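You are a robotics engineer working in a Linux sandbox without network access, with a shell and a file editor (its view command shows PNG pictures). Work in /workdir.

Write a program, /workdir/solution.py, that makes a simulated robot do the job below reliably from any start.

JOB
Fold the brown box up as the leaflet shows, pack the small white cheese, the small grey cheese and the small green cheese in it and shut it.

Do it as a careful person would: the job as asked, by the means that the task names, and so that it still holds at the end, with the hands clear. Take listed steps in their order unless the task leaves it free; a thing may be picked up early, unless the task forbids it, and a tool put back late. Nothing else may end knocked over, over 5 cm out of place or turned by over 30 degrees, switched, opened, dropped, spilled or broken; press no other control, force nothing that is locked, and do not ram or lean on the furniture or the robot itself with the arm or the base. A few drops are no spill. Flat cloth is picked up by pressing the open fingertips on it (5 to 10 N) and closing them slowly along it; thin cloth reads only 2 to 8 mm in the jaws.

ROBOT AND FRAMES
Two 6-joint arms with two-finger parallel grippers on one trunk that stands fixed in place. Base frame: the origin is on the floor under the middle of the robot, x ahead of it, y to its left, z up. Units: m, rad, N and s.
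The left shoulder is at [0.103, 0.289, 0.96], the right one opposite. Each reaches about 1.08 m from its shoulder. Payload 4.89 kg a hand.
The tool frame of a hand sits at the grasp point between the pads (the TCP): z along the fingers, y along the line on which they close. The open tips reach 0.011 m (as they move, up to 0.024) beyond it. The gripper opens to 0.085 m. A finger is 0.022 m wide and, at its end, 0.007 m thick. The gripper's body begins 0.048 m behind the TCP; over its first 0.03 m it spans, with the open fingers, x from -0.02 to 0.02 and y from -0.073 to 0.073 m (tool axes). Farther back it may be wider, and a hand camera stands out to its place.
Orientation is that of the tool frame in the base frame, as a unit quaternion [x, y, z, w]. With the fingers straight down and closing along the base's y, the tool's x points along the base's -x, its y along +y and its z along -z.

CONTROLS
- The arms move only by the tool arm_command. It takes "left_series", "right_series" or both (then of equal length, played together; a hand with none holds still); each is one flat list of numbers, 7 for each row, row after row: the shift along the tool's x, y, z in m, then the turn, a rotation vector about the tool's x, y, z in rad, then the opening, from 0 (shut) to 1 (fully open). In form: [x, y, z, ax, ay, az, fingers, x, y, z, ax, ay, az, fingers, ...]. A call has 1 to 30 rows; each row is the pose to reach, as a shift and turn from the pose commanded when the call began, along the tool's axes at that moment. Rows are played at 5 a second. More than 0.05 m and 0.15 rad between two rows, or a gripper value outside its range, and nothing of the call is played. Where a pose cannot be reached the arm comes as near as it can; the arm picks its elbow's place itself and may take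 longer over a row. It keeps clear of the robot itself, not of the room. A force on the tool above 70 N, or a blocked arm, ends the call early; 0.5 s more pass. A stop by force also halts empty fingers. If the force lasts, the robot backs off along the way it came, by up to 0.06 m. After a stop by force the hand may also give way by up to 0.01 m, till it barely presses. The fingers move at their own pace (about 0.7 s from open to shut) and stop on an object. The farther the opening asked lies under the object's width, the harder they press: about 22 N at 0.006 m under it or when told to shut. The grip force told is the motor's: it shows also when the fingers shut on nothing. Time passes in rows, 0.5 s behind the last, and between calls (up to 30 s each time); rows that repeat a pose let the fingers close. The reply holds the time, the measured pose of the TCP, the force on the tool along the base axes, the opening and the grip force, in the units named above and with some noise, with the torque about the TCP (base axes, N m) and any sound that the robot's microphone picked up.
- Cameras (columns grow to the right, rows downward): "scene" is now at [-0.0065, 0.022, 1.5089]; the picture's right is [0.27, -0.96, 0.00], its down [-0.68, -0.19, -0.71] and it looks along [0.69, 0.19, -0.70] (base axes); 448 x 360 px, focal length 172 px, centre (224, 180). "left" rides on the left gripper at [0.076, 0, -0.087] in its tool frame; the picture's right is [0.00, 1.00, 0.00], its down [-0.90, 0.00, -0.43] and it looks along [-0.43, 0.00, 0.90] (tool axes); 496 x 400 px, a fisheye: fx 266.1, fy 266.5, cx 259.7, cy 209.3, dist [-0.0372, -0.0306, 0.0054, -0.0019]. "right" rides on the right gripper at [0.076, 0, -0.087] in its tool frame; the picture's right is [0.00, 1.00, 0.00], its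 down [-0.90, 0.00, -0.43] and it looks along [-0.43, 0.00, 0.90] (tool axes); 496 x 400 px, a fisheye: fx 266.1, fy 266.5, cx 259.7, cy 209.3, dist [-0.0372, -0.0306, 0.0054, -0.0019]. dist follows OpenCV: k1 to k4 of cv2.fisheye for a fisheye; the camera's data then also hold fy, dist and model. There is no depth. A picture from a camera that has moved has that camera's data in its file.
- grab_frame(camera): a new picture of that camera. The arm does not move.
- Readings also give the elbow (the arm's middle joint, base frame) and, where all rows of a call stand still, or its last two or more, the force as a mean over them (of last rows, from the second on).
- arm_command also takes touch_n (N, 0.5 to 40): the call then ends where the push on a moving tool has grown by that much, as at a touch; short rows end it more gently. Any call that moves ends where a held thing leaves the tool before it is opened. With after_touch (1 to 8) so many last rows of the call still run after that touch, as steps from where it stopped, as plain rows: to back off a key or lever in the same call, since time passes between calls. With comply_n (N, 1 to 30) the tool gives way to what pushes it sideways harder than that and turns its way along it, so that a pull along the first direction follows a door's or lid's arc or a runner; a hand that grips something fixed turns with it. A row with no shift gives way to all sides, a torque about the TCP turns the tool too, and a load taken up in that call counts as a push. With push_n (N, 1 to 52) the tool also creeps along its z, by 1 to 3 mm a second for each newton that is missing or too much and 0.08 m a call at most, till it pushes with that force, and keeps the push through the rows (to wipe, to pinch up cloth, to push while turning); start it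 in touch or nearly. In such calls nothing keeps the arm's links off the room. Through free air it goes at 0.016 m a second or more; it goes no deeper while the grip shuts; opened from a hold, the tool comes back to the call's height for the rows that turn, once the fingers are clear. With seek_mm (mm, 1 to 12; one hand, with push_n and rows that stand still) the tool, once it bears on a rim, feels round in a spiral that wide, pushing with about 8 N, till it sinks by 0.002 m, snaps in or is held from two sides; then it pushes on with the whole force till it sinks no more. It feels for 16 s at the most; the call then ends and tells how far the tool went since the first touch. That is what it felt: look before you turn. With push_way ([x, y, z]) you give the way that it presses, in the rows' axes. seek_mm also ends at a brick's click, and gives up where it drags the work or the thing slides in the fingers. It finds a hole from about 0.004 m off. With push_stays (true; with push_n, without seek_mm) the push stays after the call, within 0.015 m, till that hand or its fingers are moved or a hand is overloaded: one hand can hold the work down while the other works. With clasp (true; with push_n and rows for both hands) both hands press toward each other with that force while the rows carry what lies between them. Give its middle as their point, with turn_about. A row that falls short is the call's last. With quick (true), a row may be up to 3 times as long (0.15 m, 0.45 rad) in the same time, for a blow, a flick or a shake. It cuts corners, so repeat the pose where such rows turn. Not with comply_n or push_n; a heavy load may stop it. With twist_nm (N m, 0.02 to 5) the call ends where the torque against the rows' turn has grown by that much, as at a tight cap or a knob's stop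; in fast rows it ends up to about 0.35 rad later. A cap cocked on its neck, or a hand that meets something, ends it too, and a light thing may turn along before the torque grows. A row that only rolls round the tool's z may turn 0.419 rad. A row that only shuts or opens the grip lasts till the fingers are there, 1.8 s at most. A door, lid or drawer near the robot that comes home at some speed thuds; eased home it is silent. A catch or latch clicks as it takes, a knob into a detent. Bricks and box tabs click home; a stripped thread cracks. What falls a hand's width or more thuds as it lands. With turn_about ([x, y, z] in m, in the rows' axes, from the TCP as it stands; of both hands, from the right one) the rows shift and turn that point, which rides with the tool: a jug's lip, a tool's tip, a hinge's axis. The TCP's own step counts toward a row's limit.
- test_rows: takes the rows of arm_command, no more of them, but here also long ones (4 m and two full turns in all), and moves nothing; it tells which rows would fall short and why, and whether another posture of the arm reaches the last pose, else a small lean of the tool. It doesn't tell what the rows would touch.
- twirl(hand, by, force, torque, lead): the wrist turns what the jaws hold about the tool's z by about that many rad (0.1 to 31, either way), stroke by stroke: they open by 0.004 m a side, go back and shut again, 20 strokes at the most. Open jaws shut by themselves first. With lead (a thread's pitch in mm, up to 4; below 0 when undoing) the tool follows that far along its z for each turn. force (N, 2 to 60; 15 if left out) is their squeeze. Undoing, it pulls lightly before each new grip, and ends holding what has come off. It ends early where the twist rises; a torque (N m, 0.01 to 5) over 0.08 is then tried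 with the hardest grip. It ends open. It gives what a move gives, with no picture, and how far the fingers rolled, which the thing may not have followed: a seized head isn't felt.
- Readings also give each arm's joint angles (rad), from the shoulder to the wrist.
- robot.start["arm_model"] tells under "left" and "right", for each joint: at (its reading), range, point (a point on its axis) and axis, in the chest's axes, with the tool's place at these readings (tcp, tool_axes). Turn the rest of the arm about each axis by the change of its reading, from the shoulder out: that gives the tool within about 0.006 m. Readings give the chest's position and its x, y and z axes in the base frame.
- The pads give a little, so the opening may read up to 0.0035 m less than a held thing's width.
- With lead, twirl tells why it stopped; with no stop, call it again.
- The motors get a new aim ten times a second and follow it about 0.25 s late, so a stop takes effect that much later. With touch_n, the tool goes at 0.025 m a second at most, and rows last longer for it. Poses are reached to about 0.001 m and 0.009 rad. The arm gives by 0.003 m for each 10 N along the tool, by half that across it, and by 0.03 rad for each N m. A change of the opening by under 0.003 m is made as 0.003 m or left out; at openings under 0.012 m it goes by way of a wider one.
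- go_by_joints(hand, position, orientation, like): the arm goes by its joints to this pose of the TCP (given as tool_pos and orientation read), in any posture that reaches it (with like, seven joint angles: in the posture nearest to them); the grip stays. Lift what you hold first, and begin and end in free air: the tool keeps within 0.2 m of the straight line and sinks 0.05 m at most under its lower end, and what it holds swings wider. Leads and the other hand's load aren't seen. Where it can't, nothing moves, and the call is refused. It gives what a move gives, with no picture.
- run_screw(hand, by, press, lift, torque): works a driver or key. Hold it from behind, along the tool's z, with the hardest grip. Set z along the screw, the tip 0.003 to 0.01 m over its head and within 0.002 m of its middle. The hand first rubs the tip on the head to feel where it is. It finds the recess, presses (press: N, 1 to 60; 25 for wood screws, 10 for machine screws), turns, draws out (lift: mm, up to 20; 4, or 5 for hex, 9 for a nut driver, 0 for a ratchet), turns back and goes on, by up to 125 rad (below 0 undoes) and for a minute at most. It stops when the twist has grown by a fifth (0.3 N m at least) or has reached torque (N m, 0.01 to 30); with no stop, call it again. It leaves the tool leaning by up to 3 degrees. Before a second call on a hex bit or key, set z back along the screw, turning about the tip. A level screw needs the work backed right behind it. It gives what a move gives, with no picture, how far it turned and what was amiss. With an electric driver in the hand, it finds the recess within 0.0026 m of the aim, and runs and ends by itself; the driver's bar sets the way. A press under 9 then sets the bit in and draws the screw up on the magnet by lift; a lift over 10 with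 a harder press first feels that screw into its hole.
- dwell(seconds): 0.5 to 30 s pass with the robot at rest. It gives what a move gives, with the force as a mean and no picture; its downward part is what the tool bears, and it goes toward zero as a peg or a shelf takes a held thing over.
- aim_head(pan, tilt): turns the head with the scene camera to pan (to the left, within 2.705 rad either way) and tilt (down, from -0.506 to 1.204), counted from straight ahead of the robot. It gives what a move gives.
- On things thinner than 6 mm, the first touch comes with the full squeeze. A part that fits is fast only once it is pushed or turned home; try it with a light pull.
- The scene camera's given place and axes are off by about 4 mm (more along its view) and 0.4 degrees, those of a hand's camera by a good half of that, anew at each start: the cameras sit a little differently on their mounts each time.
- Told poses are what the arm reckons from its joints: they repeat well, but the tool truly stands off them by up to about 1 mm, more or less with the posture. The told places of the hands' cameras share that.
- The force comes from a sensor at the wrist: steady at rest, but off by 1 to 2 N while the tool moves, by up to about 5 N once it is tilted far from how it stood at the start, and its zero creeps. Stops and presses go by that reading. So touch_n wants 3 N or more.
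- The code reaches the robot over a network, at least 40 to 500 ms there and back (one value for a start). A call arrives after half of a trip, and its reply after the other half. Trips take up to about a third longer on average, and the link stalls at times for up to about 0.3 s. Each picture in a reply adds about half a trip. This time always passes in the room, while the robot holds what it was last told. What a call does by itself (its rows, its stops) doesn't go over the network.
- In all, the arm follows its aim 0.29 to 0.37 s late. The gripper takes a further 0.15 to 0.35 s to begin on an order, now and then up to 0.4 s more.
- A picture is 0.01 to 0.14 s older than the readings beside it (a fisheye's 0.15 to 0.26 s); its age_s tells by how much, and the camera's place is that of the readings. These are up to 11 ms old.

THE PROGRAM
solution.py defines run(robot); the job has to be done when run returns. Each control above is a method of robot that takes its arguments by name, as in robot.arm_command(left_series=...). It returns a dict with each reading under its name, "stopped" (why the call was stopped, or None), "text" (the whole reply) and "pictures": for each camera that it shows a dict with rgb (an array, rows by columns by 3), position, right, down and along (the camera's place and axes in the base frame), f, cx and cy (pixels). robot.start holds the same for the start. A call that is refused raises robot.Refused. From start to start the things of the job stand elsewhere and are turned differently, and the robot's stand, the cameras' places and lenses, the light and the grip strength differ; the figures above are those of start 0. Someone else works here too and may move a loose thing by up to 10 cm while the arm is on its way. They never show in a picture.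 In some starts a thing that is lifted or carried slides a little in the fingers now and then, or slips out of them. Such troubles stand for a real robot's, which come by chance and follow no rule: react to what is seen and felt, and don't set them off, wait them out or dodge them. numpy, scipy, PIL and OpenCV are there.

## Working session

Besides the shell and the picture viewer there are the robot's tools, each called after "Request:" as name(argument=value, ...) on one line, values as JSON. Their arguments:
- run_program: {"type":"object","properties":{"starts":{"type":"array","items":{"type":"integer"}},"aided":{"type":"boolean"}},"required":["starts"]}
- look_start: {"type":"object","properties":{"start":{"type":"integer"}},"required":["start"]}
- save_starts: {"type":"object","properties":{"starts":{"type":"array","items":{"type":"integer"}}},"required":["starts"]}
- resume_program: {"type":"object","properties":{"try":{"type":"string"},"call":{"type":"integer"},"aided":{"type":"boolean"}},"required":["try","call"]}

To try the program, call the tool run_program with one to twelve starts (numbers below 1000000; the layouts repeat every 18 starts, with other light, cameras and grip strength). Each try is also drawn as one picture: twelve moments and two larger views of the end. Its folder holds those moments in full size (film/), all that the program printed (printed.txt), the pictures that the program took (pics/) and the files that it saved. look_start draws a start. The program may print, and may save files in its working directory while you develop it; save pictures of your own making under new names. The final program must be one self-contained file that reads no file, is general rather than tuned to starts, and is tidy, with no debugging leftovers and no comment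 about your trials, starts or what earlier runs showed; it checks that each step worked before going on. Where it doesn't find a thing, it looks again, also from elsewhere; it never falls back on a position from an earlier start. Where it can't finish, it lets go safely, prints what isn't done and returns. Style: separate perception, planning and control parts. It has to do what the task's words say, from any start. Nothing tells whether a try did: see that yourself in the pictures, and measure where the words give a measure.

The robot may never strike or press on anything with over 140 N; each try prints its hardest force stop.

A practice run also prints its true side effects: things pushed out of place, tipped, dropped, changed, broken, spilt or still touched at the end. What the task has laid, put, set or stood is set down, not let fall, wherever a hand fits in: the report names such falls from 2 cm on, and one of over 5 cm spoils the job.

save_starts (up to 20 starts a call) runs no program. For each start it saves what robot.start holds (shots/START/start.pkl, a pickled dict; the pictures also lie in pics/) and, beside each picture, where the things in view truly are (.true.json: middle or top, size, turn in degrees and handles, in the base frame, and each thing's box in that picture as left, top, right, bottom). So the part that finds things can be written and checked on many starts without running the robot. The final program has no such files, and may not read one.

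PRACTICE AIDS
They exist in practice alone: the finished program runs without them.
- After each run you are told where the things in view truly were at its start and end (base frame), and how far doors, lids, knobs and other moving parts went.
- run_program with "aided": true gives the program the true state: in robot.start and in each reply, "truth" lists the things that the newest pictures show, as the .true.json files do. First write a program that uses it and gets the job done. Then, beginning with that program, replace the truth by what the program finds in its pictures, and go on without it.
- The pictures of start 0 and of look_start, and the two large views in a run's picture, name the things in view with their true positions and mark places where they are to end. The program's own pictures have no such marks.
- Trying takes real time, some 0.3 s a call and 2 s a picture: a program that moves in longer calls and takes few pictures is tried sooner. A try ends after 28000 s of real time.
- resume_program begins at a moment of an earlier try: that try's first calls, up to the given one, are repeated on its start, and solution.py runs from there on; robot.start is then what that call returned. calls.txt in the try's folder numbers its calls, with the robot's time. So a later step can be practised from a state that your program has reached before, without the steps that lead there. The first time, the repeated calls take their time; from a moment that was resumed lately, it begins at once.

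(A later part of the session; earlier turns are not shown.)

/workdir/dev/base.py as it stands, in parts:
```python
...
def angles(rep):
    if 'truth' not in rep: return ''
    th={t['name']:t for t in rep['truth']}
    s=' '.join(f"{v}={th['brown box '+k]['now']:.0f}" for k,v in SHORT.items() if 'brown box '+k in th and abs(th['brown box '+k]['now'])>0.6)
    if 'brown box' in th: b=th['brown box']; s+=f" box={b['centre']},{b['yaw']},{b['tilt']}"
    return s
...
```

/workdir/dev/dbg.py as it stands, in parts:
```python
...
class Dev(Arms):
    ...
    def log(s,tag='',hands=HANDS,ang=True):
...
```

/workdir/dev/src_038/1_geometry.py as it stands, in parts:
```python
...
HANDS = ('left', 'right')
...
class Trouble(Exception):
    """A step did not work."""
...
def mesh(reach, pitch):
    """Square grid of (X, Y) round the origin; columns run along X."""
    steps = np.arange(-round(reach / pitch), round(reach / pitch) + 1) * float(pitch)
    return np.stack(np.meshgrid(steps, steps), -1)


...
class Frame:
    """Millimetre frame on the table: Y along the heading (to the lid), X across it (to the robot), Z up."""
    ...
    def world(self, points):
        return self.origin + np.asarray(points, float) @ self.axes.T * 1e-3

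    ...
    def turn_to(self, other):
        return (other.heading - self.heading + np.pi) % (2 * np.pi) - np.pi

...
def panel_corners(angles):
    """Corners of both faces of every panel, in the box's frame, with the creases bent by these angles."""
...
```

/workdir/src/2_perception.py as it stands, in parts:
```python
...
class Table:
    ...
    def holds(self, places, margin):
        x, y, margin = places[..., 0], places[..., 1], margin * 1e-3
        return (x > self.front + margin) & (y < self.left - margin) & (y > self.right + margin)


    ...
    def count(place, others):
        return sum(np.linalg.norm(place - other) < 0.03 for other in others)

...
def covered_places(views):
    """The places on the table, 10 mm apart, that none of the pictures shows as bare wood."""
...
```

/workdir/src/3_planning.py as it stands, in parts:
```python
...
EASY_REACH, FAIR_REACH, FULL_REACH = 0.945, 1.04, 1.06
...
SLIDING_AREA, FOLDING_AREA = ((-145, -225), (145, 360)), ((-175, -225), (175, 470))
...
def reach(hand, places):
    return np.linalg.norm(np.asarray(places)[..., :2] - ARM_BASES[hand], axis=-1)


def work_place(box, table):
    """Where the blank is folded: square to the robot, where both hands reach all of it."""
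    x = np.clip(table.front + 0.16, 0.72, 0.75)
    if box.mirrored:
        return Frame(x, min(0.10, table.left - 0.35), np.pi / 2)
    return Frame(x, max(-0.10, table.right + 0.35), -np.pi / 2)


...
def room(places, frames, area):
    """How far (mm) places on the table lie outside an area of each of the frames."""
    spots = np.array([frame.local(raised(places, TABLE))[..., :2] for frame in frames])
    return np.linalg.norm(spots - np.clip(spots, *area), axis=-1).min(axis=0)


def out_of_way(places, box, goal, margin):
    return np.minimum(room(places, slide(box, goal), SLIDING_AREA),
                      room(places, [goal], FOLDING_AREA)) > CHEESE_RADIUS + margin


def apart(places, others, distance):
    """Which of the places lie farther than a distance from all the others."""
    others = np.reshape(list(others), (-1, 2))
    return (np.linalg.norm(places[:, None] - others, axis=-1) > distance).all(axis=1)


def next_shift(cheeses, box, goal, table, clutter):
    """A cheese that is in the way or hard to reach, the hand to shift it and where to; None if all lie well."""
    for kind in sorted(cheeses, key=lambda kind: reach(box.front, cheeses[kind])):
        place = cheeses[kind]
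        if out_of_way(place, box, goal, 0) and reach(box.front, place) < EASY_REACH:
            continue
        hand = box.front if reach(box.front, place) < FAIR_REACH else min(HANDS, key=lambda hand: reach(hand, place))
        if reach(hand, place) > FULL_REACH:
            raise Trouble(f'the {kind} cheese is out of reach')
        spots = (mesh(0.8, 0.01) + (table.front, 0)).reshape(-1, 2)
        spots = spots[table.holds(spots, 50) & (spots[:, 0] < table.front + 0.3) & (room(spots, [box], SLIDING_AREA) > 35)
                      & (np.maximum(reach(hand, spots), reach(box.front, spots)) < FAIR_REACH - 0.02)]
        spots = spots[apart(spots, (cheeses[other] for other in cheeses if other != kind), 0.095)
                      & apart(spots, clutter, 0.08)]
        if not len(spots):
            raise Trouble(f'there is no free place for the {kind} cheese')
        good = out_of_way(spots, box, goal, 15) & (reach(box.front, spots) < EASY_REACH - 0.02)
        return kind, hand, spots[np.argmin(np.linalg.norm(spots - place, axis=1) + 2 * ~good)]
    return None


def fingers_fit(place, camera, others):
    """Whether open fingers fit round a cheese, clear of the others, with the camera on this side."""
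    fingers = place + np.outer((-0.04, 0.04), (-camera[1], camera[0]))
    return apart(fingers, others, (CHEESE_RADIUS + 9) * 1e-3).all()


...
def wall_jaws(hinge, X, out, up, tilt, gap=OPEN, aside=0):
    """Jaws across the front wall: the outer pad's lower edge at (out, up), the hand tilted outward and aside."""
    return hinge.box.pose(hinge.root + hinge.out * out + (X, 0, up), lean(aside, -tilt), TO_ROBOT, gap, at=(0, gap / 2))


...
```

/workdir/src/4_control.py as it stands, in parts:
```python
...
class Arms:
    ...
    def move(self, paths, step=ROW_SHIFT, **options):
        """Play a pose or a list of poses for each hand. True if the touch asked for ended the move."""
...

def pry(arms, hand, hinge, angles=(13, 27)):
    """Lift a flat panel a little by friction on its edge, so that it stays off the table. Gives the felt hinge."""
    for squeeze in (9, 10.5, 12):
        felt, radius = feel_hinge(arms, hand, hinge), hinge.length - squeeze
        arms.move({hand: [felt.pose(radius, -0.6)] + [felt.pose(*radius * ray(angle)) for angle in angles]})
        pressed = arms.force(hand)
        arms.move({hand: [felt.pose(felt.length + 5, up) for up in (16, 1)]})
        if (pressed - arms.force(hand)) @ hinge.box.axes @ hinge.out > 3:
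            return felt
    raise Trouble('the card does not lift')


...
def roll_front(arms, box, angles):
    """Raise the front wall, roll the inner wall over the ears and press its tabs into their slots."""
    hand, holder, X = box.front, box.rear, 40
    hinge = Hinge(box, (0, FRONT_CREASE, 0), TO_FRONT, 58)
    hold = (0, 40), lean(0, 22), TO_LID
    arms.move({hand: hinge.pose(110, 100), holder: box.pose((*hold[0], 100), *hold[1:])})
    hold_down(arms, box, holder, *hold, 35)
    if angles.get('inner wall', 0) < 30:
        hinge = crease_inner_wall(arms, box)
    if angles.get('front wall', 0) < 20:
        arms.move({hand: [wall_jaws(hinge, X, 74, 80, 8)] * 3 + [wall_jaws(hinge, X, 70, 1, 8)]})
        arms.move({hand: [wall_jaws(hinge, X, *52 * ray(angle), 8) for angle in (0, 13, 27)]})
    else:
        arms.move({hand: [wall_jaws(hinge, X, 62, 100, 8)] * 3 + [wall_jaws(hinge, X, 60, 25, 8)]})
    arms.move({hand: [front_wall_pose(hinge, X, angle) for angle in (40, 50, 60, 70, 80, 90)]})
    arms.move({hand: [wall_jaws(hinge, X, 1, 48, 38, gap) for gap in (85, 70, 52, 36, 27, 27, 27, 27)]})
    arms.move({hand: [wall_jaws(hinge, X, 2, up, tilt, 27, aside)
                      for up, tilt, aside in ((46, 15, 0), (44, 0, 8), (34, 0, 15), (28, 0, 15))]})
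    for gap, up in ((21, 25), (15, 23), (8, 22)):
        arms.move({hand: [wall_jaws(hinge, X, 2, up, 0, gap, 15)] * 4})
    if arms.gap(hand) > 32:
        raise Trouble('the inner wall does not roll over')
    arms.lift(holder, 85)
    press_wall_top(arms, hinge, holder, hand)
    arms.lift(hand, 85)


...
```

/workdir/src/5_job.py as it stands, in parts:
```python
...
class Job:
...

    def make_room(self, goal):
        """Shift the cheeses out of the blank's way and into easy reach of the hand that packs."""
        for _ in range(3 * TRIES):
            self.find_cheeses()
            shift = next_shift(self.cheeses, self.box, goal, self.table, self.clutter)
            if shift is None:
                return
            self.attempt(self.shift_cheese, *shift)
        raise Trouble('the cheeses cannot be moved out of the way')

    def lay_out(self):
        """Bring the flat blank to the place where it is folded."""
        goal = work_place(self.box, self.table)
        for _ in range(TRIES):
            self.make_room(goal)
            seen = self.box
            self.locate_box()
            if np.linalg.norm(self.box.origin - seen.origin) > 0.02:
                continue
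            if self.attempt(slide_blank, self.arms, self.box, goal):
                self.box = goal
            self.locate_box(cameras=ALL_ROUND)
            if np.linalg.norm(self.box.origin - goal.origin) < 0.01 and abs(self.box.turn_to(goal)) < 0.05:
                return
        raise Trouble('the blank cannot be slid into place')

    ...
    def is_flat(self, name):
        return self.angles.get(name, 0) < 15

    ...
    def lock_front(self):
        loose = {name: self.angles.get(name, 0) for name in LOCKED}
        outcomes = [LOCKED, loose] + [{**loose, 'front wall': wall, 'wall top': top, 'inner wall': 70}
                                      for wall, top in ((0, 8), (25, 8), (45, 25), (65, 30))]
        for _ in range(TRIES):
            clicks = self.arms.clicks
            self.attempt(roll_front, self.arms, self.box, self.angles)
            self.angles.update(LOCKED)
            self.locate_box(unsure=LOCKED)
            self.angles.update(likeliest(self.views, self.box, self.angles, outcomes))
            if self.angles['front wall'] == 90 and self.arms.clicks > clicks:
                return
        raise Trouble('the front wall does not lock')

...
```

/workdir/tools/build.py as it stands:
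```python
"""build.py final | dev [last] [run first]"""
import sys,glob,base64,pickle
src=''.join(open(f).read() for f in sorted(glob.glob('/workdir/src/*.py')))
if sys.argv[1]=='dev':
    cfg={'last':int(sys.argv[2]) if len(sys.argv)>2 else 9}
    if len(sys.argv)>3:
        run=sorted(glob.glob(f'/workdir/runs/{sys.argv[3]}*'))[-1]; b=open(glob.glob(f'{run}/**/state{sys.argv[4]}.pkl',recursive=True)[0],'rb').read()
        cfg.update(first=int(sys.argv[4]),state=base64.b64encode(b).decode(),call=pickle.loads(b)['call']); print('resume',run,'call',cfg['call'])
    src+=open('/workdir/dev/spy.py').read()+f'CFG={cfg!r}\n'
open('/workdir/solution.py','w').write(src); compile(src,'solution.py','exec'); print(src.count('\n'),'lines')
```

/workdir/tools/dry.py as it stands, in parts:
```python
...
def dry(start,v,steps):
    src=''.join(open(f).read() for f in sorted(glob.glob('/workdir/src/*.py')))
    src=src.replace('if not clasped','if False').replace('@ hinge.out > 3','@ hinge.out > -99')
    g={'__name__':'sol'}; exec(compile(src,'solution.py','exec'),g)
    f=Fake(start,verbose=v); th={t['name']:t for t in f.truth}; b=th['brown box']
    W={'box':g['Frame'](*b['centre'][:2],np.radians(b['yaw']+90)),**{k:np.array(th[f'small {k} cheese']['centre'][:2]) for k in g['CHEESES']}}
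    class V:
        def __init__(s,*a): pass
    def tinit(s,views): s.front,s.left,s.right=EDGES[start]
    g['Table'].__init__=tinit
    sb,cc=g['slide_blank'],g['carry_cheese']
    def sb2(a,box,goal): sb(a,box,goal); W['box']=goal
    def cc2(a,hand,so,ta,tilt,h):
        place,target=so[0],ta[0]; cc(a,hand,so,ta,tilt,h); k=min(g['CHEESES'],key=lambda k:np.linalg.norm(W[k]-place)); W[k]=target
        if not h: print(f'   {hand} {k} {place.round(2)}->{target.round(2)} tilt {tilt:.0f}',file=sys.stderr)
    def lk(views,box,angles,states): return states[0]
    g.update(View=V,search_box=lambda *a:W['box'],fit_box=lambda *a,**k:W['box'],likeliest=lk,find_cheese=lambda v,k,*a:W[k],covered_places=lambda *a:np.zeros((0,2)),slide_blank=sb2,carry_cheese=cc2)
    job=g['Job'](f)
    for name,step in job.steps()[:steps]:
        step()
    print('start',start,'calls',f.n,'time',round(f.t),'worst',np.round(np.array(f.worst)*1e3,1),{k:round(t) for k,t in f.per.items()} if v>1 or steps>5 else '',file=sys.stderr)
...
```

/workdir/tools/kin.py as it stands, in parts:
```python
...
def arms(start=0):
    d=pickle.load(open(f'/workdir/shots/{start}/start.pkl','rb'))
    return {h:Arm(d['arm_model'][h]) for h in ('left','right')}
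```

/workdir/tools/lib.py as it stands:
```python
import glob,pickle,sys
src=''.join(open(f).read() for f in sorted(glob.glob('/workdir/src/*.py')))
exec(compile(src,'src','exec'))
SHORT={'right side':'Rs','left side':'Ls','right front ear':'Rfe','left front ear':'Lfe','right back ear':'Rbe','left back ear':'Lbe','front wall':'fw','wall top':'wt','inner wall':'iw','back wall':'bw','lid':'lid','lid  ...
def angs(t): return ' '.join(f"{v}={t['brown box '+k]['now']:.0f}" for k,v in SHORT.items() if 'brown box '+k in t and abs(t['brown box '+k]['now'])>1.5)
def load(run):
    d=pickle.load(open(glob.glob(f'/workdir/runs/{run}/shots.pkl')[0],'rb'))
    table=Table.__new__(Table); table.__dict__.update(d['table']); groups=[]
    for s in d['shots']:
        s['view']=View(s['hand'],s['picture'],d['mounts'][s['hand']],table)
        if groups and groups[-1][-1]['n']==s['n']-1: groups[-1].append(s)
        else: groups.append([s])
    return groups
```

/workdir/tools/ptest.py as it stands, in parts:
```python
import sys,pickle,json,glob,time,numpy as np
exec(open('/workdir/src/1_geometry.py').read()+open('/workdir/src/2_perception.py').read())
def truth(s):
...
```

```bash
cd /workdir && for s in 9 17 15 16 4; do r=runs/039_start$s; echo $r; awk '/^== 4/,/^== 5/' $r/log.txt | grep -E 'roll_front:(89[5-9]|90[0-7])|!!' | sed -E 's/[RL]fe=[0-9]+ //g; s/ roll_front//' | cut -c1-120 | head -17; done
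```

```text
runs/039_start9
#109 247.0:896 |L(40.3 -107.9 5.5) F(0 0 2) g85/0.4 | Rs=77 Ls=76 wt=2 iw=73 B(-0.5 2.2) -0.5
#110 248.8:897 |L(40.0 -88.4 28.6) F(1 -12 2) g86/1.3 | Rs=77 Ls=76 fw=23 wt=5 iw=84 B(-0.5 2.4) -0.5
#111 251.3:900 |L(39.8 -44.3 66.2) F(1 -4 3) g85/1.3 | Rs=77 Ls=76 fw=86 wt=3 iw=74 B(-0.5 2.4) -0.5
#112 254.2:901 |L(40.6 -70.6 55.3) F(1 -2 3) g27/0.6 | Rs=76 Ls=76 fw=88 wt=2 iw=72 B(-0.5 2.4) -0.5
#113 257.4:902 |L(37.6 -63.9 45.0) F(-4 8 26) g44/15.0 | Rs=79 Ls=80 fw=89 iw=99 B(-0.5 2.4) -0.5
#114 259.4:905 |L(39.3 -71.2 29.5) F(-2 -0 9) g36/5.7 | Rs=80 Ls=80 fw=89 wt=2 iw=99 B(-0.5 2.4) -0.5
#115 261.4:905 |L(39.4 -73.8 27.7) F(-2 1 9) g36/4.3 | Rs=80 Ls=80 fw=86 wt=3 iw=98 B(-0.3 2.4) -0.5
#116 263.3:905 |L(39.9 -75.1 28.3) F(3 -1 4) g35/3.3 | Rs=80 Ls=80 fw=85 wt=5 iw=97 B(-0.3 2.4) -0.5
#117 265.3:905 |L(39.4 -75.4 27.9) F(3 -1 4) g35/2.4 | Rs=80 Ls=80 fw=85 wt=5 iw=97 B(-0.3 2.4) -0.5
#118 267.3:905 |L(39.0 -76.3 28.3) F(2 -0 4) g35/2.4 | Rs=80 Ls=80 fw=84 wt=5 iw=97 B(-0.3 2.2) -0.5
#119 268.6:905 |L(38.8 -76.2 27.6) F(-2 1 12) g35/3.3 | Rs=80 Ls=80 fw=84 wt=5 iw=98 B(-0.3 2.2) -0.5
!!: the inner wall does not roll over
#130 294.5:899 |L(39.8 -99.2 31.3) F(-0 -0 1) g85/0.1 | Rs=80 Ls=80 fw=48 wt=3 iw=74 B(-1.4 -1.5) -0.6
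#131 296.9:900 |L(39.9 -45.1 67.9) F(-0 -4 3) g85/0.1 | Rs=80 Ls=79 fw=90 wt=3 iw=74 B(-1.4 -1.5) -0.6
#132 299.9:901 |L(40.3 -71.8 56.7) F(-0 -3 2) g27/0.4 | Rs=78 Ls=78 fw=91 wt=3 iw=73 B(-1.4 -1.3) -0.6
#133 304.0:902 |L(39.4 -68.4 49.3) F(4 -3 38) g34/18.6 | Rs=80 Ls=80 fw=90 wt=4 iw=103 B(-1.4 -1.1) -0.6
#134 306.1:905 |L(39.8 -71.6 45.1) F(7 -5 37) g25/14.2 | Rs=82 Ls=82 fw=91 wt=14 iw=108 B(-1.4 -0.9) -0.6
runs/039_start17
#122 221.0:896 |L(39.8 -107.8 6.8) F(-0 0 1) g85/0.0 | Rs=77 Ls=76 wt=3 iw=72 B(-1.0 1.5) -0.6
#123 222.3:897 |L(39.7 -88.3 30.0) F(1 -11 2) g86/0.0 | Rs=77 Ls=76 fw=24 wt=5 iw=83 B(-1.0 1.7) -0.6
#124 224.3:900 |L(40.3 -44.2 67.5) F(-0 -3 2) g85/0.0 | Rs=77 Ls=76 fw=87 wt=3 iw=72 B(-1.0 1.7) -0.6
#125 226.8:901 |L(40.1 -70.6 56.8) F(1 -1 1) g27/0.3 | Rs=76 Ls=75 fw=88 wt=2 iw=71 B(-1.0 1.7) -0.6
#126 229.6:902 |L(37.4 -65.5 48.0) F(-1 1 30) g42/17.9 | Rs=79 Ls=79 fw=88 iw=97 B(-1.0 1.7) -0.6
#127 231.8:905 |L(38.4 -71.8 31.5) F(-1 -2 10) g34/7.0 | Rs=79 Ls=80 fw=89 wt=3 iw=96 B(-1.0 1.7) -0.6
#128 233.3:905 |L(38.4 -73.9 29.8) F(-3 -0 10) g35/7.4 | Rs=80 Ls=80 fw=87 wt=4 iw=96 B(-1.0 1.7) -0.6
#129 234.8:905 |L(38.6 -74.7 29.8) F(2 -0 2) g35/7.0 | Rs=80 Ls=80 fw=86 wt=5 iw=96 B(-1.0 1.7) -0.6
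#130 236.4:905 |L(38.8 -75.5 29.5) F(2 -0 2) g35/6.9 | Rs=80 Ls=80 fw=85 wt=6 iw=95 B(-1.0 1.5) -0.6
#131 237.3:905 |L(38.6 -75.8 29.3) F(-1 4 12) g35/8.0 | Rs=80 Ls=80 fw=85 wt=6 iw=96 B(-1.0 1.5) -0.6
!!: the inner wall does not roll over
#142 259.2:899 |L(39.5 -100.0 31.4) F(-0 0 1) g85/0.1 | Rs=80 Ls=79 fw=48 wt=3 iw=72 B(-0.3 -1.1) -0.4
#143 261.1:900 |L(39.7 -45.3 67.7) F(1 -2 1) g85/1.0 | Rs=79 Ls=78 fw=88 wt=3 iw=72 B(-0.3 -1.1) -0.4
#144 263.6:901 |L(39.5 -72.1 56.8) F(0 -2 1) g27/0.7 | Rs=78 Ls=76 fw=89 wt=3 iw=72 B(0.1 -0.7) -0.4
#145 267.1:902 |L(38.4 -67.3 51.4) F(7 -2 41) g32/18.6 | Rs=80 Ls=80 fw=90 wt=4 iw=102 B(0.1 -0.7) -0.4
#146 269.4:905 |L(38.8 -70.7 46.9) F(8 -2 40) g25/12.0 | Rs=82 Ls=82 fw=91 wt=14 iw=108 B(-0.3 -0.7) -0.4
#147 271.0:905 |L(38.8 -72.7 44.1) F(6 1 38) g21/19.5 | Rs=84 Ls=84 fw=90 wt=19 iw=113 B(-0.3 -0.7) -0.4
runs/039_start15
#121 237.8:896 |L(40.7 -108.1 6.5) F(-0 0 -0) g85/0.1 | Rs=77 Ls=76 wt=2 iw=72 B(-0.8 1.7) -0.3
#122 239.4:897 |L(40.5 -88.5 29.2) F(3 -11 2) g86/0.4 | Rs=77 Ls=76 fw=24 wt=5 iw=84 B(-0.8 2.1) -0.3
#123 241.5:900 |L(40.5 -44.2 66.6) F(0 -2 1) g85/0.2 | Rs=77 Ls=76 fw=87 wt=3 iw=73 B(-1.0 2.1) -0.3
#124 244.2:901 |L(40.6 -70.6 56.4) F(-0 -0 1) g28/0.4 | Rs=76 Ls=74 fw=88 wt=2 iw=71 B(-0.8 2.1) -0.3
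#125 248.0:902 |L(39.0 -70.5 33.0) F(-1 -6 10) g34/10.6 | Rs=78 Ls=78 fw=91 wt=2 iw=88 B(-0.8 2.1) -0.3
#126 249.7:905 |L(39.0 -71.6 32.7) F(-2 -1 13) g34/10.3 | Rs=78 Ls=78 fw=90 wt=2 iw=90 B(-0.8 2.1) -0.3
#127 251.4:905 |L(38.8 -74.1 31.0) F(-4 1 14) g35/9.4 | Rs=79 Ls=79 fw=87 wt=4 iw=93 B(-0.8 2.1) -0.3
#128 253.2:905 |L(38.6 -75.5 29.8) F(-4 6 13) g35/9.3 | Rs=80 Ls=80 fw=85 wt=5 iw=95 B(-0.8 2.1) -0.3
!!: the inner wall does not roll over
#139 276.8:899 |L(41.0 -98.1 32.5) F(-0 0 -0) g85/0.1 | Rs=80 Ls=79 fw=49 wt=3 iw=73 B(0.8 -1.0) 0.1
#140 278.9:900 |L(40.8 -44.2 69.1) F(-1 -1 0) g85/0.3 | Rs=79 Ls=78 fw=90 wt=3 iw=73 B(0.8 -1.0) 0.1
#141 281.7:901 |L(40.3 -71.1 58.4) F(0 -0 0) g27/0.0 | Rs=78 Ls=77 fw=91 wt=3 iw=73 B(0.8 -0.8) 0.1
#142 285.3:902 |L(40.0 -67.5 51.5) F(7 -3 38) g34/19.7 | Rs=80 Ls=80 fw=91 wt=2 iw=101 B(0.8 -0.8) 0.1
#143 287.6:905 |L(40.0 -71.2 45.8) F(5 -3 35) g24/10.5 | Rs=82 Ls=82 fw=91 wt=14 iw=109 B(0.8 -0.6) 0.1
#144 290.1:905 |L(40.1 -73.0 41.5) F(5 -2 31) g20/13.9 | Rs=84 Ls=84 fw=91 wt=22 iw=115 B(0.6 -0.6) 0.1
#145 291.9:905 |L(40.2 -75.0 38.2) F(5 3 26) g18/23.3 | Rs=86 Ls=86 fw=90 wt=30 iw=119 B(0.6 -0.6) 0.1
runs/039_start16
#122 208.2:896 |L(40.0 -106.1 6.2) F(2 -1 5) g85/0.5 | Rs=76 Ls=75 wt=3 iw=72 B(-0.4 2.4) 0.1
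#123 209.5:897 |L(40.2 -87.4 29.9) F(2 -12 2) g85/0.7 | Rs=76 Ls=75 fw=24 wt=5 iw=85 B(-0.4 2.8) 0.1
#124 211.3:900 |L(40.3 -43.2 66.7) F(1 -3 1) g85/0.4 | Rs=76 Ls=75 fw=87 wt=2 iw=72 B(-0.4 2.8) 0.1
#125 213.8:901 |L(40.1 -69.8 56.2) F(2 -2 2) g27/1.0 | Rs=76 Ls=75 fw=89 wt=2 iw=71 B(-0.4 2.8) 0.1
#126 217.2:902 |L(38.1 -69.7 32.9) F(-2 -6 12) g34/11.3 | Rs=79 Ls=79 fw=91 wt=2 iw=90 B(-0.4 2.8) 0.1
#127 218.7:905 |L(37.9 -70.9 31.7) F(-6 -1 13) g35/10.9 | Rs=79 Ls=79 fw=90 wt=3 iw=91 B(-0.2 2.8) 0.1
#128 220.1:905 |L(38.1 -72.7 30.2) F(-6 1 14) g35/10.3 | Rs=79 Ls=79 fw=87 wt=4 iw=94 B(-0.2 2.8) 0.1
#129 221.6:905 |L(38.3 -73.2 29.3) F(-4 9 13) g35/10.7 | Rs=79 Ls=79 fw=87 wt=5 iw=94 B(-0.2 2.6) 0.1
!!: the inner wall does not roll over
#140 246.7:899 |L(40.7 -100.5 32.3) F(1 -0 1) g85/0.1 | Rs=79 Ls=79 fw=49 wt=3 iw=72 B(-2.2 -0.1) -0.8
#141 248.5:900 |L(40.0 -45.5 69.3) F(2 -3 0) g85/0.3 | Rs=78 Ls=78 fw=88 wt=3 iw=72 B(-2.2 -0.1) -0.8
#142 251.0:901 |L(40.5 -73.3 57.8) F(2 -3 0) g27/0.6 | Rs=78 Ls=78 fw=89 wt=3 iw=72 B(-2.2 -0.1) -0.8
#143 254.4:902 |L(39.6 -69.2 48.5) F(5 -3 36) g30/14.0 | Rs=81 Ls=81 fw=90 wt=7 iw=106 B(-2.2 -0.1) -0.8
#144 256.4:905 |L(39.8 -71.5 44.4) F(4 -2 34) g24/12.0 | Rs=83 Ls=83 fw=91 wt=17 iw=110 B(-2.2 -0.1) -0.8
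#145 257.9:905 |L(39.8 -73.4 41.4) F(3 2 31) g22/23.7 | Rs=84 Ls=84 fw=90 wt=21 iw=115 B(-2.2 -0.1) -0.8
#146 259.3:905 |L(39.9 -74.9 37.9) F(1 9 26) g19/21.4 | Rs=85 Ls=85 fw=90 wt=30 iw=118 B(-2.2 -0.1) -0.8
runs/039_start4
#108 223.4:896 |L(41.8 -108.4 6.7) F(-0 0 0) g85/0.0 | Rs=77 Ls=76 wt=2 iw=73 B(-1.6 1.4) -0.4
#109 224.9:897 |L(41.1 -89.2 29.8) F(2 -11 2) g86/0.2 | Rs=77 Ls=76 fw=24 wt=4 iw=84 B(-1.6 1.4) -0.4
#110 227.1:900 |L(41.5 -44.8 67.8) F(-1 -3 1) g85/1.0 | Rs=77 Ls=76 fw=87 wt=2 iw=74 B(-1.6 1.4) -0.4
#111 229.9:901 |L(41.2 -71.9 56.2) F(1 -2 -1) g28/0.3 | Rs=77 Ls=76 fw=88 wt=2 iw=73 B(-1.6 1.4) -0.4
#112 232.8:902 |L(40.7 -65.9 53.3) F(8 -0 46) g32/20.8 | Rs=80 Ls=80 fw=91 wt=3 iw=97 B(-1.6 1.4) -0.4
#113 234.5:905 |L(41.1 -70.1 46.1) F(8 -3 38) g23/9.8 | Rs=82 Ls=83 fw=91 wt=14 iw=110 B(-1.6 1.4) -0.4
#114 236.2:905 |L(40.8 -72.0 43.0) F(7 0 37) g20/22.8 | Rs=84 Ls=84 fw=90 wt=19 iw=115 B(-1.8 1.4) -0.4
#115 237.8:905 |L(40.9 -73.4 39.2) F(4 8 31) g18/34.4 | Rs=85 Ls=85 fw=90 wt=28 iw=119 B(-1.8 1.4) -0.4
```

```bash
cd /workdir && grep -E '^#(14[5-9]|15[0-9]) ' runs/039_start14/log.txt | sed -E 's/[RL][fb]e=[0-9]+ //g; s/Rs=89 Ls=89 //' | cut -c1-150; grep -hE 'feel_hinge:81[56]|pry:' runs/039_start{14,4}/log.txt | sed -E 's/[RL][fb]e=[0-9]+ //g; s/Rs=89 Ls=89 //' | cut -c1-130 | grep -v ':815' | head -50
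```

```text
#147 309.5 raise_lid_edge:937 |L(-39.0 60.6 130.5) F(-0 1 3) g0/22.3 |R(164.0 206.3 119.4) F(0 -0 1) g0/25.2 | fw=89 wt=91 iw=88 B(0.5 -1.0) 0.1
#148 311.6 hold_down:785 |L(-37.9 196.1 12.9) F(0 2 3) g0/22.0 | iw=88 Lw=87 B(0.5 -1.0) 0.1
#149 313.0 hold_down:787 touch_n=4 |L(-37.8 195.6 9.0) F(-0 2 4) g0/22.0 | iw=88 Lw=87 B(0.2 -1.3) 0.1
#150 315.1 hold_down:789 push_n=40 |L(-37.7 195.7 8.6) F(-2 6 39) g0/22.8 | iw=88 Lw=87 B(0.5 -1.3) 0.1
#151 317.7 feel_hinge:811 |R(140.6 206.0 7.4) F(0 0 1) g0/25.3 | iw=88 Lw=87 B(0.5 -1.3) 0.1
#152 319.2 feel_hinge:813 touch_n=3 |R(140.9 204.6 -0.1) F(0 1 3) g0/25.1 | iw=88 Lw=87 B(0.5 -1.3) 0.1
#153 320.3 feel_hinge:815 |R(139.4 205.4 -0.1) F(1 0 2) g0/25.3 | iw=88 Lw=87 B(0.5 -1.3) 0.1
#154 321.5 feel_hinge:816 touch_n=7 |R(137.2 205.1 -0.0) F(-1 0 1) g0/25.0 | iw=88 Lw=87 B(0.5 -1.3) 0.1
#155 323.0 pry:825 |R(131.5 205.6 11.6) F(16 2 -0) g0/23.0 | iw=88 Rw=16 Lw=87 B(0.0 -1.8) 0.1
#156 324.3 pry:827 |R(142.4 205.6 0.8) F(0 0 1) g0/24.9 | iw=88 Lw=87 B(0.0 -1.8) 0.1
#157 328.0 raise_panel:840 |R(70.3 205.7 10.5) F(0 1 1) g0/25.6 | iw=88 Rw=2 Lw=87 B(0.0 -1.8) 0.1
#158 332.7 raise_panel:842 seconds=4 | iw=88 Rw=2 Lw=87 B(0.0 -1.8) 0.1
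#159 334.8 raise_panel:843 |R(128.2 205.5 89.9) F(0 0 0) g0/25.0 | iw=88 Rw=2 Lw=87 B(0.0 -1.8) 0.1
#41 76.0 feel_hinge:816 touch_n=7 |R(-146.4 24.9 0.1) F(1 0 2) g0/24.7 |  B(1.4 -1.2) 0.1
#42 77.5 pry:825 |R(-139.5 26.1 19.5) F(-18 0 2) g0/23.0 | Ls=23 B(3.0 -0.8) -0.9
#43 78.8 pry:827 |R(-150.8 24.5 0.4) F(0 0 2) g0/24.9 | Ls=6 B(3.0 -0.8) -0.9
#58 107.6 feel_hinge:816 touch_n=7 |L(146.7 0.4 -0.1) F(3 1 2) g0/22.9 | Ls=79 B(0.2 -1.4) -0.5
#59 109.1 pry:825 |L(141.6 -0.1 15.3) F(21 -1 1) g0/22.7 | Rs=18 Ls=79 B(-2.2 -0.8) -0.5
#60 110.4 pry:827 |L(151.1 -0.1 0.8) F(0 1 0) g0/26.3 | Rs=3 Ls=79 B(-2.4 -0.8) -0.5
#89 179.7 feel_hinge:816 touch_n=7 |L(-0.9 -191.5 -0.0) F(1 -1 2) g0/22.2 | Rs=77 Ls=76 B(-0.1 -1.4) -0.1
#90 181.5 pry:825 |L(-0.5 -169.3 37.8) F(2 -13 11) g0/22.5 | Rs=77 Ls=76 wt=12 iw=42 B(-0.1 0.6) -0.1
#91 182.8 pry:827 |L(0.6 -196.2 -0.1) F(0 0 1) g0/22.1 | Rs=77 Ls=76 iw=17 B(-0.3 0.6) -0.1
#137 285.3 feel_hinge:816 touch_n=7 |R(-133.6 205.1 0.2) F(1 -0 2) g0/24.4 | iw=88 B(2.1 -1.7) -0.1
#138 286.8 pry:825 |R(-127.8 206.0 17.7) F(-17 1 3) g0/22.8 | iw=88 Lw=26 B(2.6 -1.7) -0.1
#139 288.0 pry:827 |R(-139.2 204.9 1.4) F(-0 0 1) g0/24.2 | iw=88 Lw=7 B(2.6 -1.7) -0.1
#154 321.5 feel_hinge:816 touch_n=7 |R(137.2 205.1 -0.0) F(-1 0 1) g0/25.0 | iw=88 Lw=87 B(0.5 -1.3) 0.1
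#155 323.0 pry:825 |R(131.5 205.6 11.6) F(16 2 -0) g0/23.0 | iw=88 Rw=16 Lw=87 B(0.0 -1.8) 0.1
#156 324.3 pry:827 |R(142.4 205.6 0.8) F(0 0 1) g0/24.9 | iw=88 Lw=87 B(0.0 -1.8) 0.1
#182 378.5 feel_hinge:816 touch_n=7 |R(137.0 204.3 0.2) F(0 0 1) g0/26.2 | iw=88 Lw=87 B(0.9 -0.7) -0.4
#183 379.9 pry:825 |R(132.3 205.2 12.2) F(19 -0 0) g0/22.9 | iw=88 Rw=18 Lw=87 B(0.7 -0.9) -0.4
#184 381.2 pry:827 |R(142.6 205.2 0.8) F(-0 1 1) g0/26.2 | iw=88 Rw=2 Lw=87 B(0.7 -0.9) -0.4
#199 415.1 feel_hinge:816 touch_n=7 |R(-25.0 335.8 0.1) F(1 1 1) g0/24.6 | iw=89 Rw=87 Lw=87 B(0.8 0.8) -0.6
#200 416.6 pry:825 |R(-24.6 331.3 14.5) F(3 19 2) g0/23.3 | iw=89 flap=21 Rw=87 Lw=87 B(0.1 -1.4) -0.6
#201 417.8 pry:827 |R(-25.1 341.1 0.7) F(1 0 1) g0/24.7 | iw=89 flap=4 Rw=87 Lw=87 B(0.1 -1.4) -0.6
#54 102.8 feel_hinge:816 touch_n=7 |R(-145.2 25.2 0.1) F(1 0 2) g0/33.5 |  B(1.3 -1.1) -0.0
#55 104.3 pry:825 |R(-139.2 26.0 19.6) F(-18 0 2) g0/32.0 | Ls=23 B(3.3 -0.7) -0.0
#56 105.7 pry:827 |R(-151.2 24.9 -0.0) F(0 -0 2) g0/33.0 | Ls=6 B(3.3 -0.7) -0.0
#71 136.3 feel_hinge:816 touch_n=7 |L(146.6 -0.6 -0.4) F(2 1 1) g0/32.1 | Ls=80 B(-0.0 -0.9) -0.7
#72 137.8 pry:825 |L(141.3 -0.1 14.9) F(21 -2 1) g0/31.8 | Rs=18 Ls=80 B(-2.8 -0.1) -0.7
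#73 139.1 pry:827 |L(151.2 0.4 -0.2) F(0 0 0) g0/30.7 | Rs=2 Ls=80 B(-2.8 -0.1) -0.7
#102 209.4 feel_hinge:816 touch_n=7 |L(-0.4 -191.3 -0.5) F(-1 -1 0) g0/33.4 | Rs=77 Ls=76 B(-1.2 -0.8) -0.4
#103 211.4 pry:825 |L(0.0 -168.9 37.7) F(2 -12 10) g0/33.5 | Rs=77 Ls=76 wt=12 iw=41 B(-1.2 1.0) -0.4
#104 212.7 pry:827 |L(0.4 -195.6 0.4) F(-0 0 0) g0/33.7 | Rs=77 Ls=76 iw=17 B(-1.2 1.0) -0.4
#150 317.5 feel_hinge:816 touch_n=7 |R(-133.4 204.8 0.6) F(-0 -1 0) g0/29.8 | Rs=90 Ls=90 iw=88 B(1.7 -2.0) 0.8
#151 319.0 pry:825 |R(-127.4 205.9 17.1) F(-18 -1 3) g0/32.0 | Rs=90 Ls=90 iw=88 Lw=26 B(1.9 -1.7) -0.2
#152 320.6 pry:827 |R(-138.0 205.8 -0.0) F(0 -0 0) g0/29.9 | iw=88 Lw=8 B(1.9 -1.7) -0.2
#167 355.1 feel_hinge:816 touch_n=7 |R(136.2 204.3 -0.1) F(-0 -0 1) g0/33.8 | iw=88 Lw=87 B(0.8 -0.6) -0.1
#168 356.7 pry:825 |R(131.9 204.9 11.9) F(19 -0 0) g0/32.3 | iw=88 Rw=17 Lw=87 B(0.6 -1.1) -0.1
#169 358.0 pry:827 |R(141.9 205.1 0.8) F(-0 -1 0) g0/33.5 | iw=88 Lw=87 B(0.6 -1.1) -0.1
#196 421.5 feel_hinge:816 touch_n=7 |R(-24.6 338.2 0.1) F(-0 1 0) g0/33.6 | iw=88 Rw=89 Lw=87 B(0.5 2.5) -0.9
#197 423.0 pry:825 |R(-25.1 332.8 15.1) F(0 18 2) g0/31.9 | iw=88 flap=22 Rw=89 Lw=87 B(0.5 0.5) -0.9
#198 424.3 pry:827 |R(-25.1 342.2 0.7) F(-0 -0 0) g0/33.7 | iw=88 flap=5 Rw=89 Lw=87 B(0.5 0.5) -0.9
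```

```bash
cd /workdir && cat > tools/spots.py <<'E'
exec(open('/workdir/tools/lib.py').read())
import matplotlib
E
cat > tools/spots.py <<'E'
exec(open('/workdir/tools/lib.py').read())
run=sys.argv[1]; G=load(run); st=pickle.load(open(f'/workdir/runs/{run}/state1.pkl','rb'))
views=[s['view'] for g in G[:2] for s in g]; table=views[0].table; box=Frame(*st['box']); ch=st['cheeses']; print(table.__dict__,st['box'])
cov=covered_places(views); clutter=cov[(room(cov,[box],SLIDING_AREA)>10)&apart(cov,ch.values(),0.06)]
goal=work_place(box,table); print(goal.x,goal.y)
img=np.full((700,1400,3),255,np.uint8)
def px(p): return int(600-p[1]*1000),int(1250-p[0]*1000)
spots=(mesh(0.8,0.01)+(table.front,0)).reshape(-1,2); spots=spots[table.holds(spots,0)&(spots[:,0]<1.2)]
ok=table.holds(spots,50)&(spots[:,0]<table.front+0.3)&(room(spots,[box],SLIDING_AREA)>35)
good=ok&out_of_way(spots,box,goal,15)&(reach(box.front,spots)<EASY_REACH-0.02)
free=apart(spots,clutter,0.08)
for p,o,g,f in zip(spots,ok,good,free): cv2.circle(img,px(p),3,(0,200,0) if g and f else (0,200,255) if g else (200,200,200) if o else (235,235,235),-1)
for p in clutter: cv2.circle(img,px(p),3,(0,0,255),-1)
for k,p in ch.items(): cv2.circle(img,px(p),27,(255,0,0),2)
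for fr,c in ((box,(0,0,0)),(goal,(120,0,120))):
    for pts in panel_corners({}).values(): cv2.polylines(img,[np.array([px(q) for q in fr.world(pts)])[cv2.convexHull(pts[:,:2].astype(np.float32),returnPoints=False)[:,0]]],True,c,1)
cv2.imwrite('/workdir/view/a.png',img)
E
python3 tools/spots.py 039_start26
```

```text
{'front': np.float64(0.6339999999999999), 'left': np.float64(0.4011), 'right': np.float64(-0.6473)} (np.float64(0.849828524763709), np.float64(-0.2366393971595164), np.float64(-4.482508155961783))
0.75 0.051100000000000034
```

View /workdir/view/a.png

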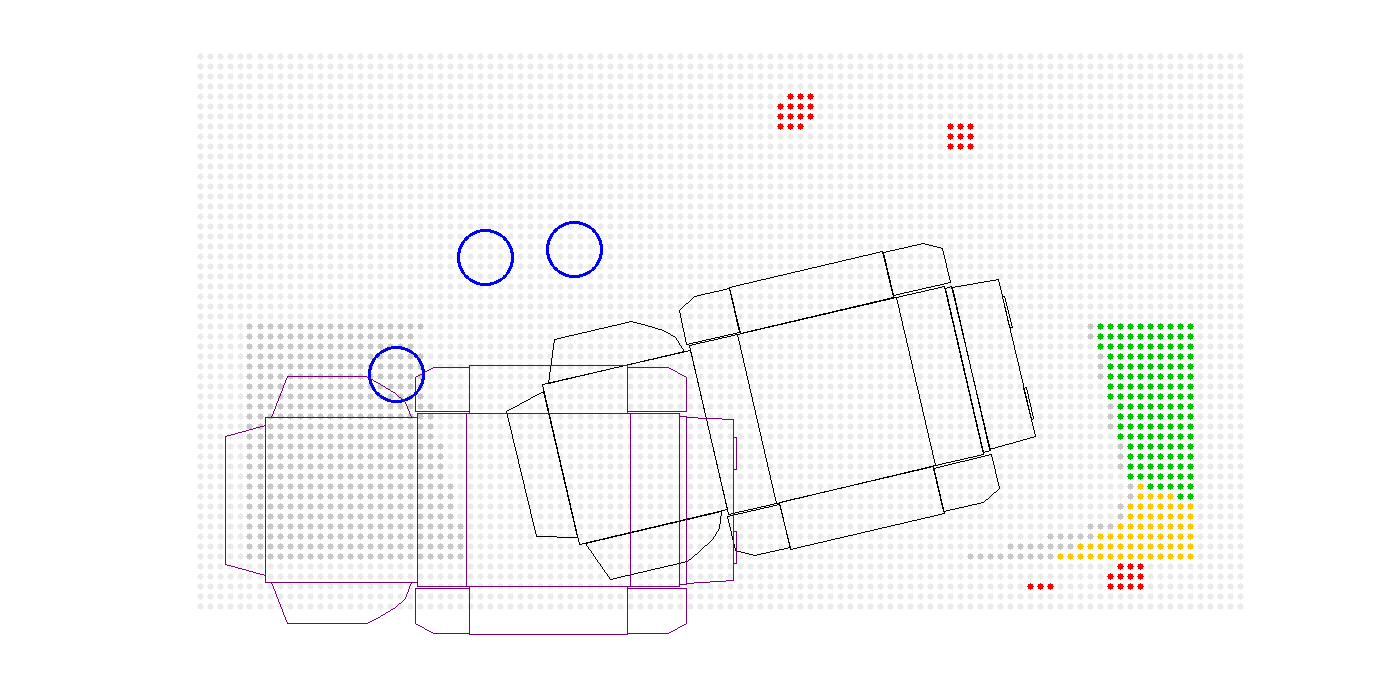

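```bash
cd /workdir && python3 - <<'E'
def sub(f,a,b,n=1):
    s=open(f).read(); assert s.count(a)==n,(f,a,s.count(a)); open(f,'w').write(s.replace(a,b))
P,L,C,J=['/workdir/src/'+x for x in ('2_perception.py','3_planning.py','4_control.py','5_job.py')]
s=open(L).read(); a=s.index('def next_shift('); b=s.index('def fingers_fit')
s=s[:a]+'''def next_shift(cheeses, box, goal, table, clutter, within):
    """A cheese that is in the way or not within reach of the hand that packs, the hand to shift it, and where to.

    None if all lie as well as they can.
    """
    for kind in sorted(cheeses, key=lambda kind: reach(box.front, cheeses[kind])):
        place = cheeses[kind]
        if out_of_way(place, box, goal, 0) and reach(box.front, place) < within:
            continue
        hand = box.front if reach(box.front, place) < FAIR_REACH else min(HANDS, key=lambda hand: reach(hand, place))
        if reach(hand, place) > FULL_REACH:
            raise Trouble(f'the {kind} cheese is out of reach')
        spots = (mesh(0.8, 0.01) + (table.front, 0)).reshape(-1, 2)
        spots = spots[table.holds(spots, 50) & (spots[:, 0] < table.front + 0.33)]
        spots = spots[(reach(hand, spots) < FAIR_REACH - 0.02) & (room(spots, [box], SLIDING_AREA) > 35)
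                      & apart(spots, (cheeses[other] for other in cheeses if other != kind), 0.095)
                      & apart(spots, clutter, 0.08)]
        if not len(spots):
            raise Trouble(f'there is no free place for the {kind} cheese')
        beyond = np.maximum(reach(box.front, spots) - EASY_REACH + 0.02, 0)
        costs = (np.linalg.norm(spots - place, axis=1) + 0.5 * (beyond > 0) + 3 * beyond
                 + 2 * ~out_of_way(spots, box, goal, 15) + 2 * ~out_of_way(spots, box, goal, 3))
        if np.linalg.norm(spots[costs.argmin()] - place) > 0.015:
            return kind, hand, spots[costs.argmin()]
    return None


'''+s[b:]
open(L,'w').write(s)
sub(J,'''    def make_room(self, goal):
        """Shift the cheeses out of the blank's way and into easy reach of the hand that packs."""''','''    def make_room(self, goal, within=np.inf):
        """Shift the cheeses out of the blank's way, and to within a reach of the hand that packs."""''')
sub(J,"self.table, self.clutter)","self.table, self.clutter, within)")
sub(J,"""abs(self.box.turn_to(goal)) < 0.05:
                return
""","""abs(self.box.turn_to(goal)) < 0.05:
                return self.make_room(self.box, EASY_REACH)
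""")
sub(J,"self.angles.get(name, 0) < 15","self.angles.get(name, 0) < 30")
sub(C,"angles=(13, 27)):","angles=(13, 26, 37)):")
s=open(C).read(); a=s.index("    arms.move({hand: [wall_jaws(hinge, X, 1, 48, 38, gap)"); b=s.index("    if arms.gap(hand) > 32:")
s=s[:a]+'''    arms.move({hand: [wall_jaws(hinge, X, 1, 48, 38, gap) for gap in (85, 70, 52, 38, 38, 38, 38)]})
    arms.move({hand: [wall_jaws(hinge, X, *way) for way in (
        (1, 49, 18, 38), (1, 48, 6, 36, 4), (2, 45, 0, 32, 8), (3, 39, 0, 28, 12), (3, 33, 0, 25, 15))]})
    for gap, up in ((22, 28), (15, 24), (8, 22)):
        arms.move({hand: [wall_jaws(hinge, X, 2, up, 0, gap, 15)] * 4})
'''+s[b:]
open(C,'w').write(s)
E
python3 tools/dry.py all 1 2 2>&1 | cut -c1-150 | sed -E 's/worst.*//' | tr '\n' ' ' | sed 's/time [0-9]* /\n/g' | cut -c1-330
```

```text
   left white [0.68 0.22]->[0.68 0.28] tilt 12    left grey [0.8  0.31]->[0.81 0.33] tilt 12 start 0 calls 55 
 start 1 calls 33 
    left white [0.72 0.05]->[0.72 0.17] tilt 12    left grey [0.86 0.13]->[0.91 0.17] tilt 12 start 2 calls 55 
    left white [0.65 0.22]->[0.65 0.27] tilt 12    left grey [0.95 0.07]->[0.82 0.17] tilt 15 start 3 calls 55 
    left white [0.76 0.2 ]->[0.73 0.22] tilt 12 start 4 calls 44 
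    left grey [0.74 0.11]->[0.73 0.17] tilt 12    left green [0.94 0.  ]->[0.94 0.17] tilt 19    left white [1.05 0.16]->[0.95 0.27] tilt 31 start 5 calls 66 
    left green [1.05 0.08]->[0.9  0.23] tilt 37 start 6 calls 44 
    left grey [0.86 0.14]->[0.86 0.17] tilt 12 start 7 calls 44 
    right white [0.88 0.2 ]->[ 0.7  -0.46] tilt 31    right grey [1.   0.02]->[ 0.96 -0.2 ] tilt 35    left green [0.99 0.12]->[ 0.85 -0.22] tilt 28 start 8 calls 66 
    left white [0.98 0.03]->[0.87 0.18] tilt 23 start 9 calls 44 
    left green [0.8  0.21]->[0.83 0.25] tilt 12 start 10 calls 44 
    left white [0.82 0.15]->[0.82 0.17] tilt 12    right grey [ 0.97 -0.11]->[0.72 0.17] tilt 15    right green [ 1.03 -0.02]->[0.81 0.27] tilt 38 start 11 calls 66 
    left grey [0.72 0.1 ]->[0.72 0.17] tilt 12    left green [0.94 0.04]->[0.91 0.24] tilt 16 start 12 calls 55 
    left white [ 0.68 -0.02]->[0.68 0.17] tilt 12    left green [0.89 0.1 ]->[0.89 0.17] tilt 12    left grey [ 0.89 -0.04]->[0.79 0.17] tilt 12 start 13 calls 66 
 start 14 calls 33 
    left white [0.67 0.12]->[0.68 0.17] tilt 12    left green [0.99 0.05]->[0.9  0.25] tilt 25 start 15 calls 55 
    left grey [0.87 0.13]->[0.87 0.17] tilt 12    left green [0.99 0.13]->[0.91 0.26] tilt 19 start 16 calls 55 
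    left green [0.61 0.05]->[0.65 0.23] tilt 12    left grey [0.76 0.04]->[0.81 0.17] tilt 12 start 17 calls 55 
 
```

```bash
cd /workdir && grep -H '!!' runs/03[789]_start*/log.txt | grep -vE 'done|inner wall does not' | sed -E 's/runs\///; s/\/log.txt//' | cut -c1-120 | uniq -c | head -40; python3 - <<'E'
import glob,re
for f in sorted(glob.glob('/workdir/runs/03[789]_start*/log.txt')):
    for l in open(f):
        m=re.search(r'FIT \w+ before B\((\S+) (\S+)\)',l)
        if m and max(abs(float(m[1])),abs(float(m[2])))>12: print(f.split('/')[-2],l.strip()[:90])
E
```

```text
      1 037_start6:!! Traceback (most recent call last):
      1 037_start8:!! shift_cheese: the cheese slipped out of the jaws
      1 037_start8:!! pack_cheese: the grey cheese has moved
      1 038_start15:!! shift_cheese: the jaws closed on nothing
      1 038_start17:!! lay_out: the box is not to be seen
      1 038_start17:!! FAILED at 1 lay the blank out
      1 038_start4:!! shut_lid: stopped in row 4 (right hand): the force on the tool passed its limit at 85 N (the readings are 
      1 038_start4:!! shut_lid: stopped in row 3 (right hand): the force on the tool passed its limit at 92 N (the readings are 
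      1 038_start4:!! shut: the lid does not stay shut
      1 038_start4:!! FAILED at 9 shut the box
      1 038_start5:!! roll_front: the card does not lift
      1 038_start5:!! roll_front: the edge of the card is not where it was seen
      1 038_start5:!! roll_front: the card does not lift
      1 038_start9:!! shift_cheese: the cheese slipped out of the jaws
     11 038_start9:!! shift_cheese: the jaws closed on nothing
      1 038_start9:!! lay_out: the cheeses cannot be moved out of the way
      1 038_start9:!! FAILED at 1 lay the blank out
      1 039_start14:!! <lambda>: stopped in row 3 (right hand): the force on the tool passed its limit at 70 N (the readings are
      1 039_start26:!! lay_out: the cheeses cannot be moved out of the way
      1 039_start26:!! FAILED at 1 lay the blank out
037_start0 FIT False before B(0.1 22.9) 0.2 after B(-5.2 -0.3) -1.4
038_start15 FIT False before B(1.1 19.8) 1.3 after B(-0.8 -1.4) 0.0
038_start3 FIT False before B(-1.5 20.5) 1.1 after B(-8.7 -1.0) -2.1
038_start3 FIT False before B(-12.2 -0.6) -0.1 after B(1.3 -1.8) 0.0
038_start4 FIT False before B(-1.8 -31.9) -0.4 after B(1.3 -0.4) -0.4
038_start5 FIT False before B(-14.1 0.6) 0.6 after B(-0.8 -0.1) 0.5
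```

```bash
cd /workdir && python3 tools/dry.py 8,11 1 2>&1 | cut -c1-120 | grep -v '^   '; python3 tools/build.py dev
```

```text
#143 press_wall_top:933 ik 0.1l clear 40 w2/w3 table 88 Rpalm limit 0.13 l2
start 8 calls 279 time 508 worst [ 0.1 27.4 38.5] {'find_things': 4, 'locate_box': 81, 'shift_cheese': 9, 'pick_cheese':
start 11 calls 279 time 494 worst [ 0.1 24.1 31.8] {'find_things': 4, 'locate_box': 79, 'shift_cheese': 6, 'pick_cheese'
1376 lines
```

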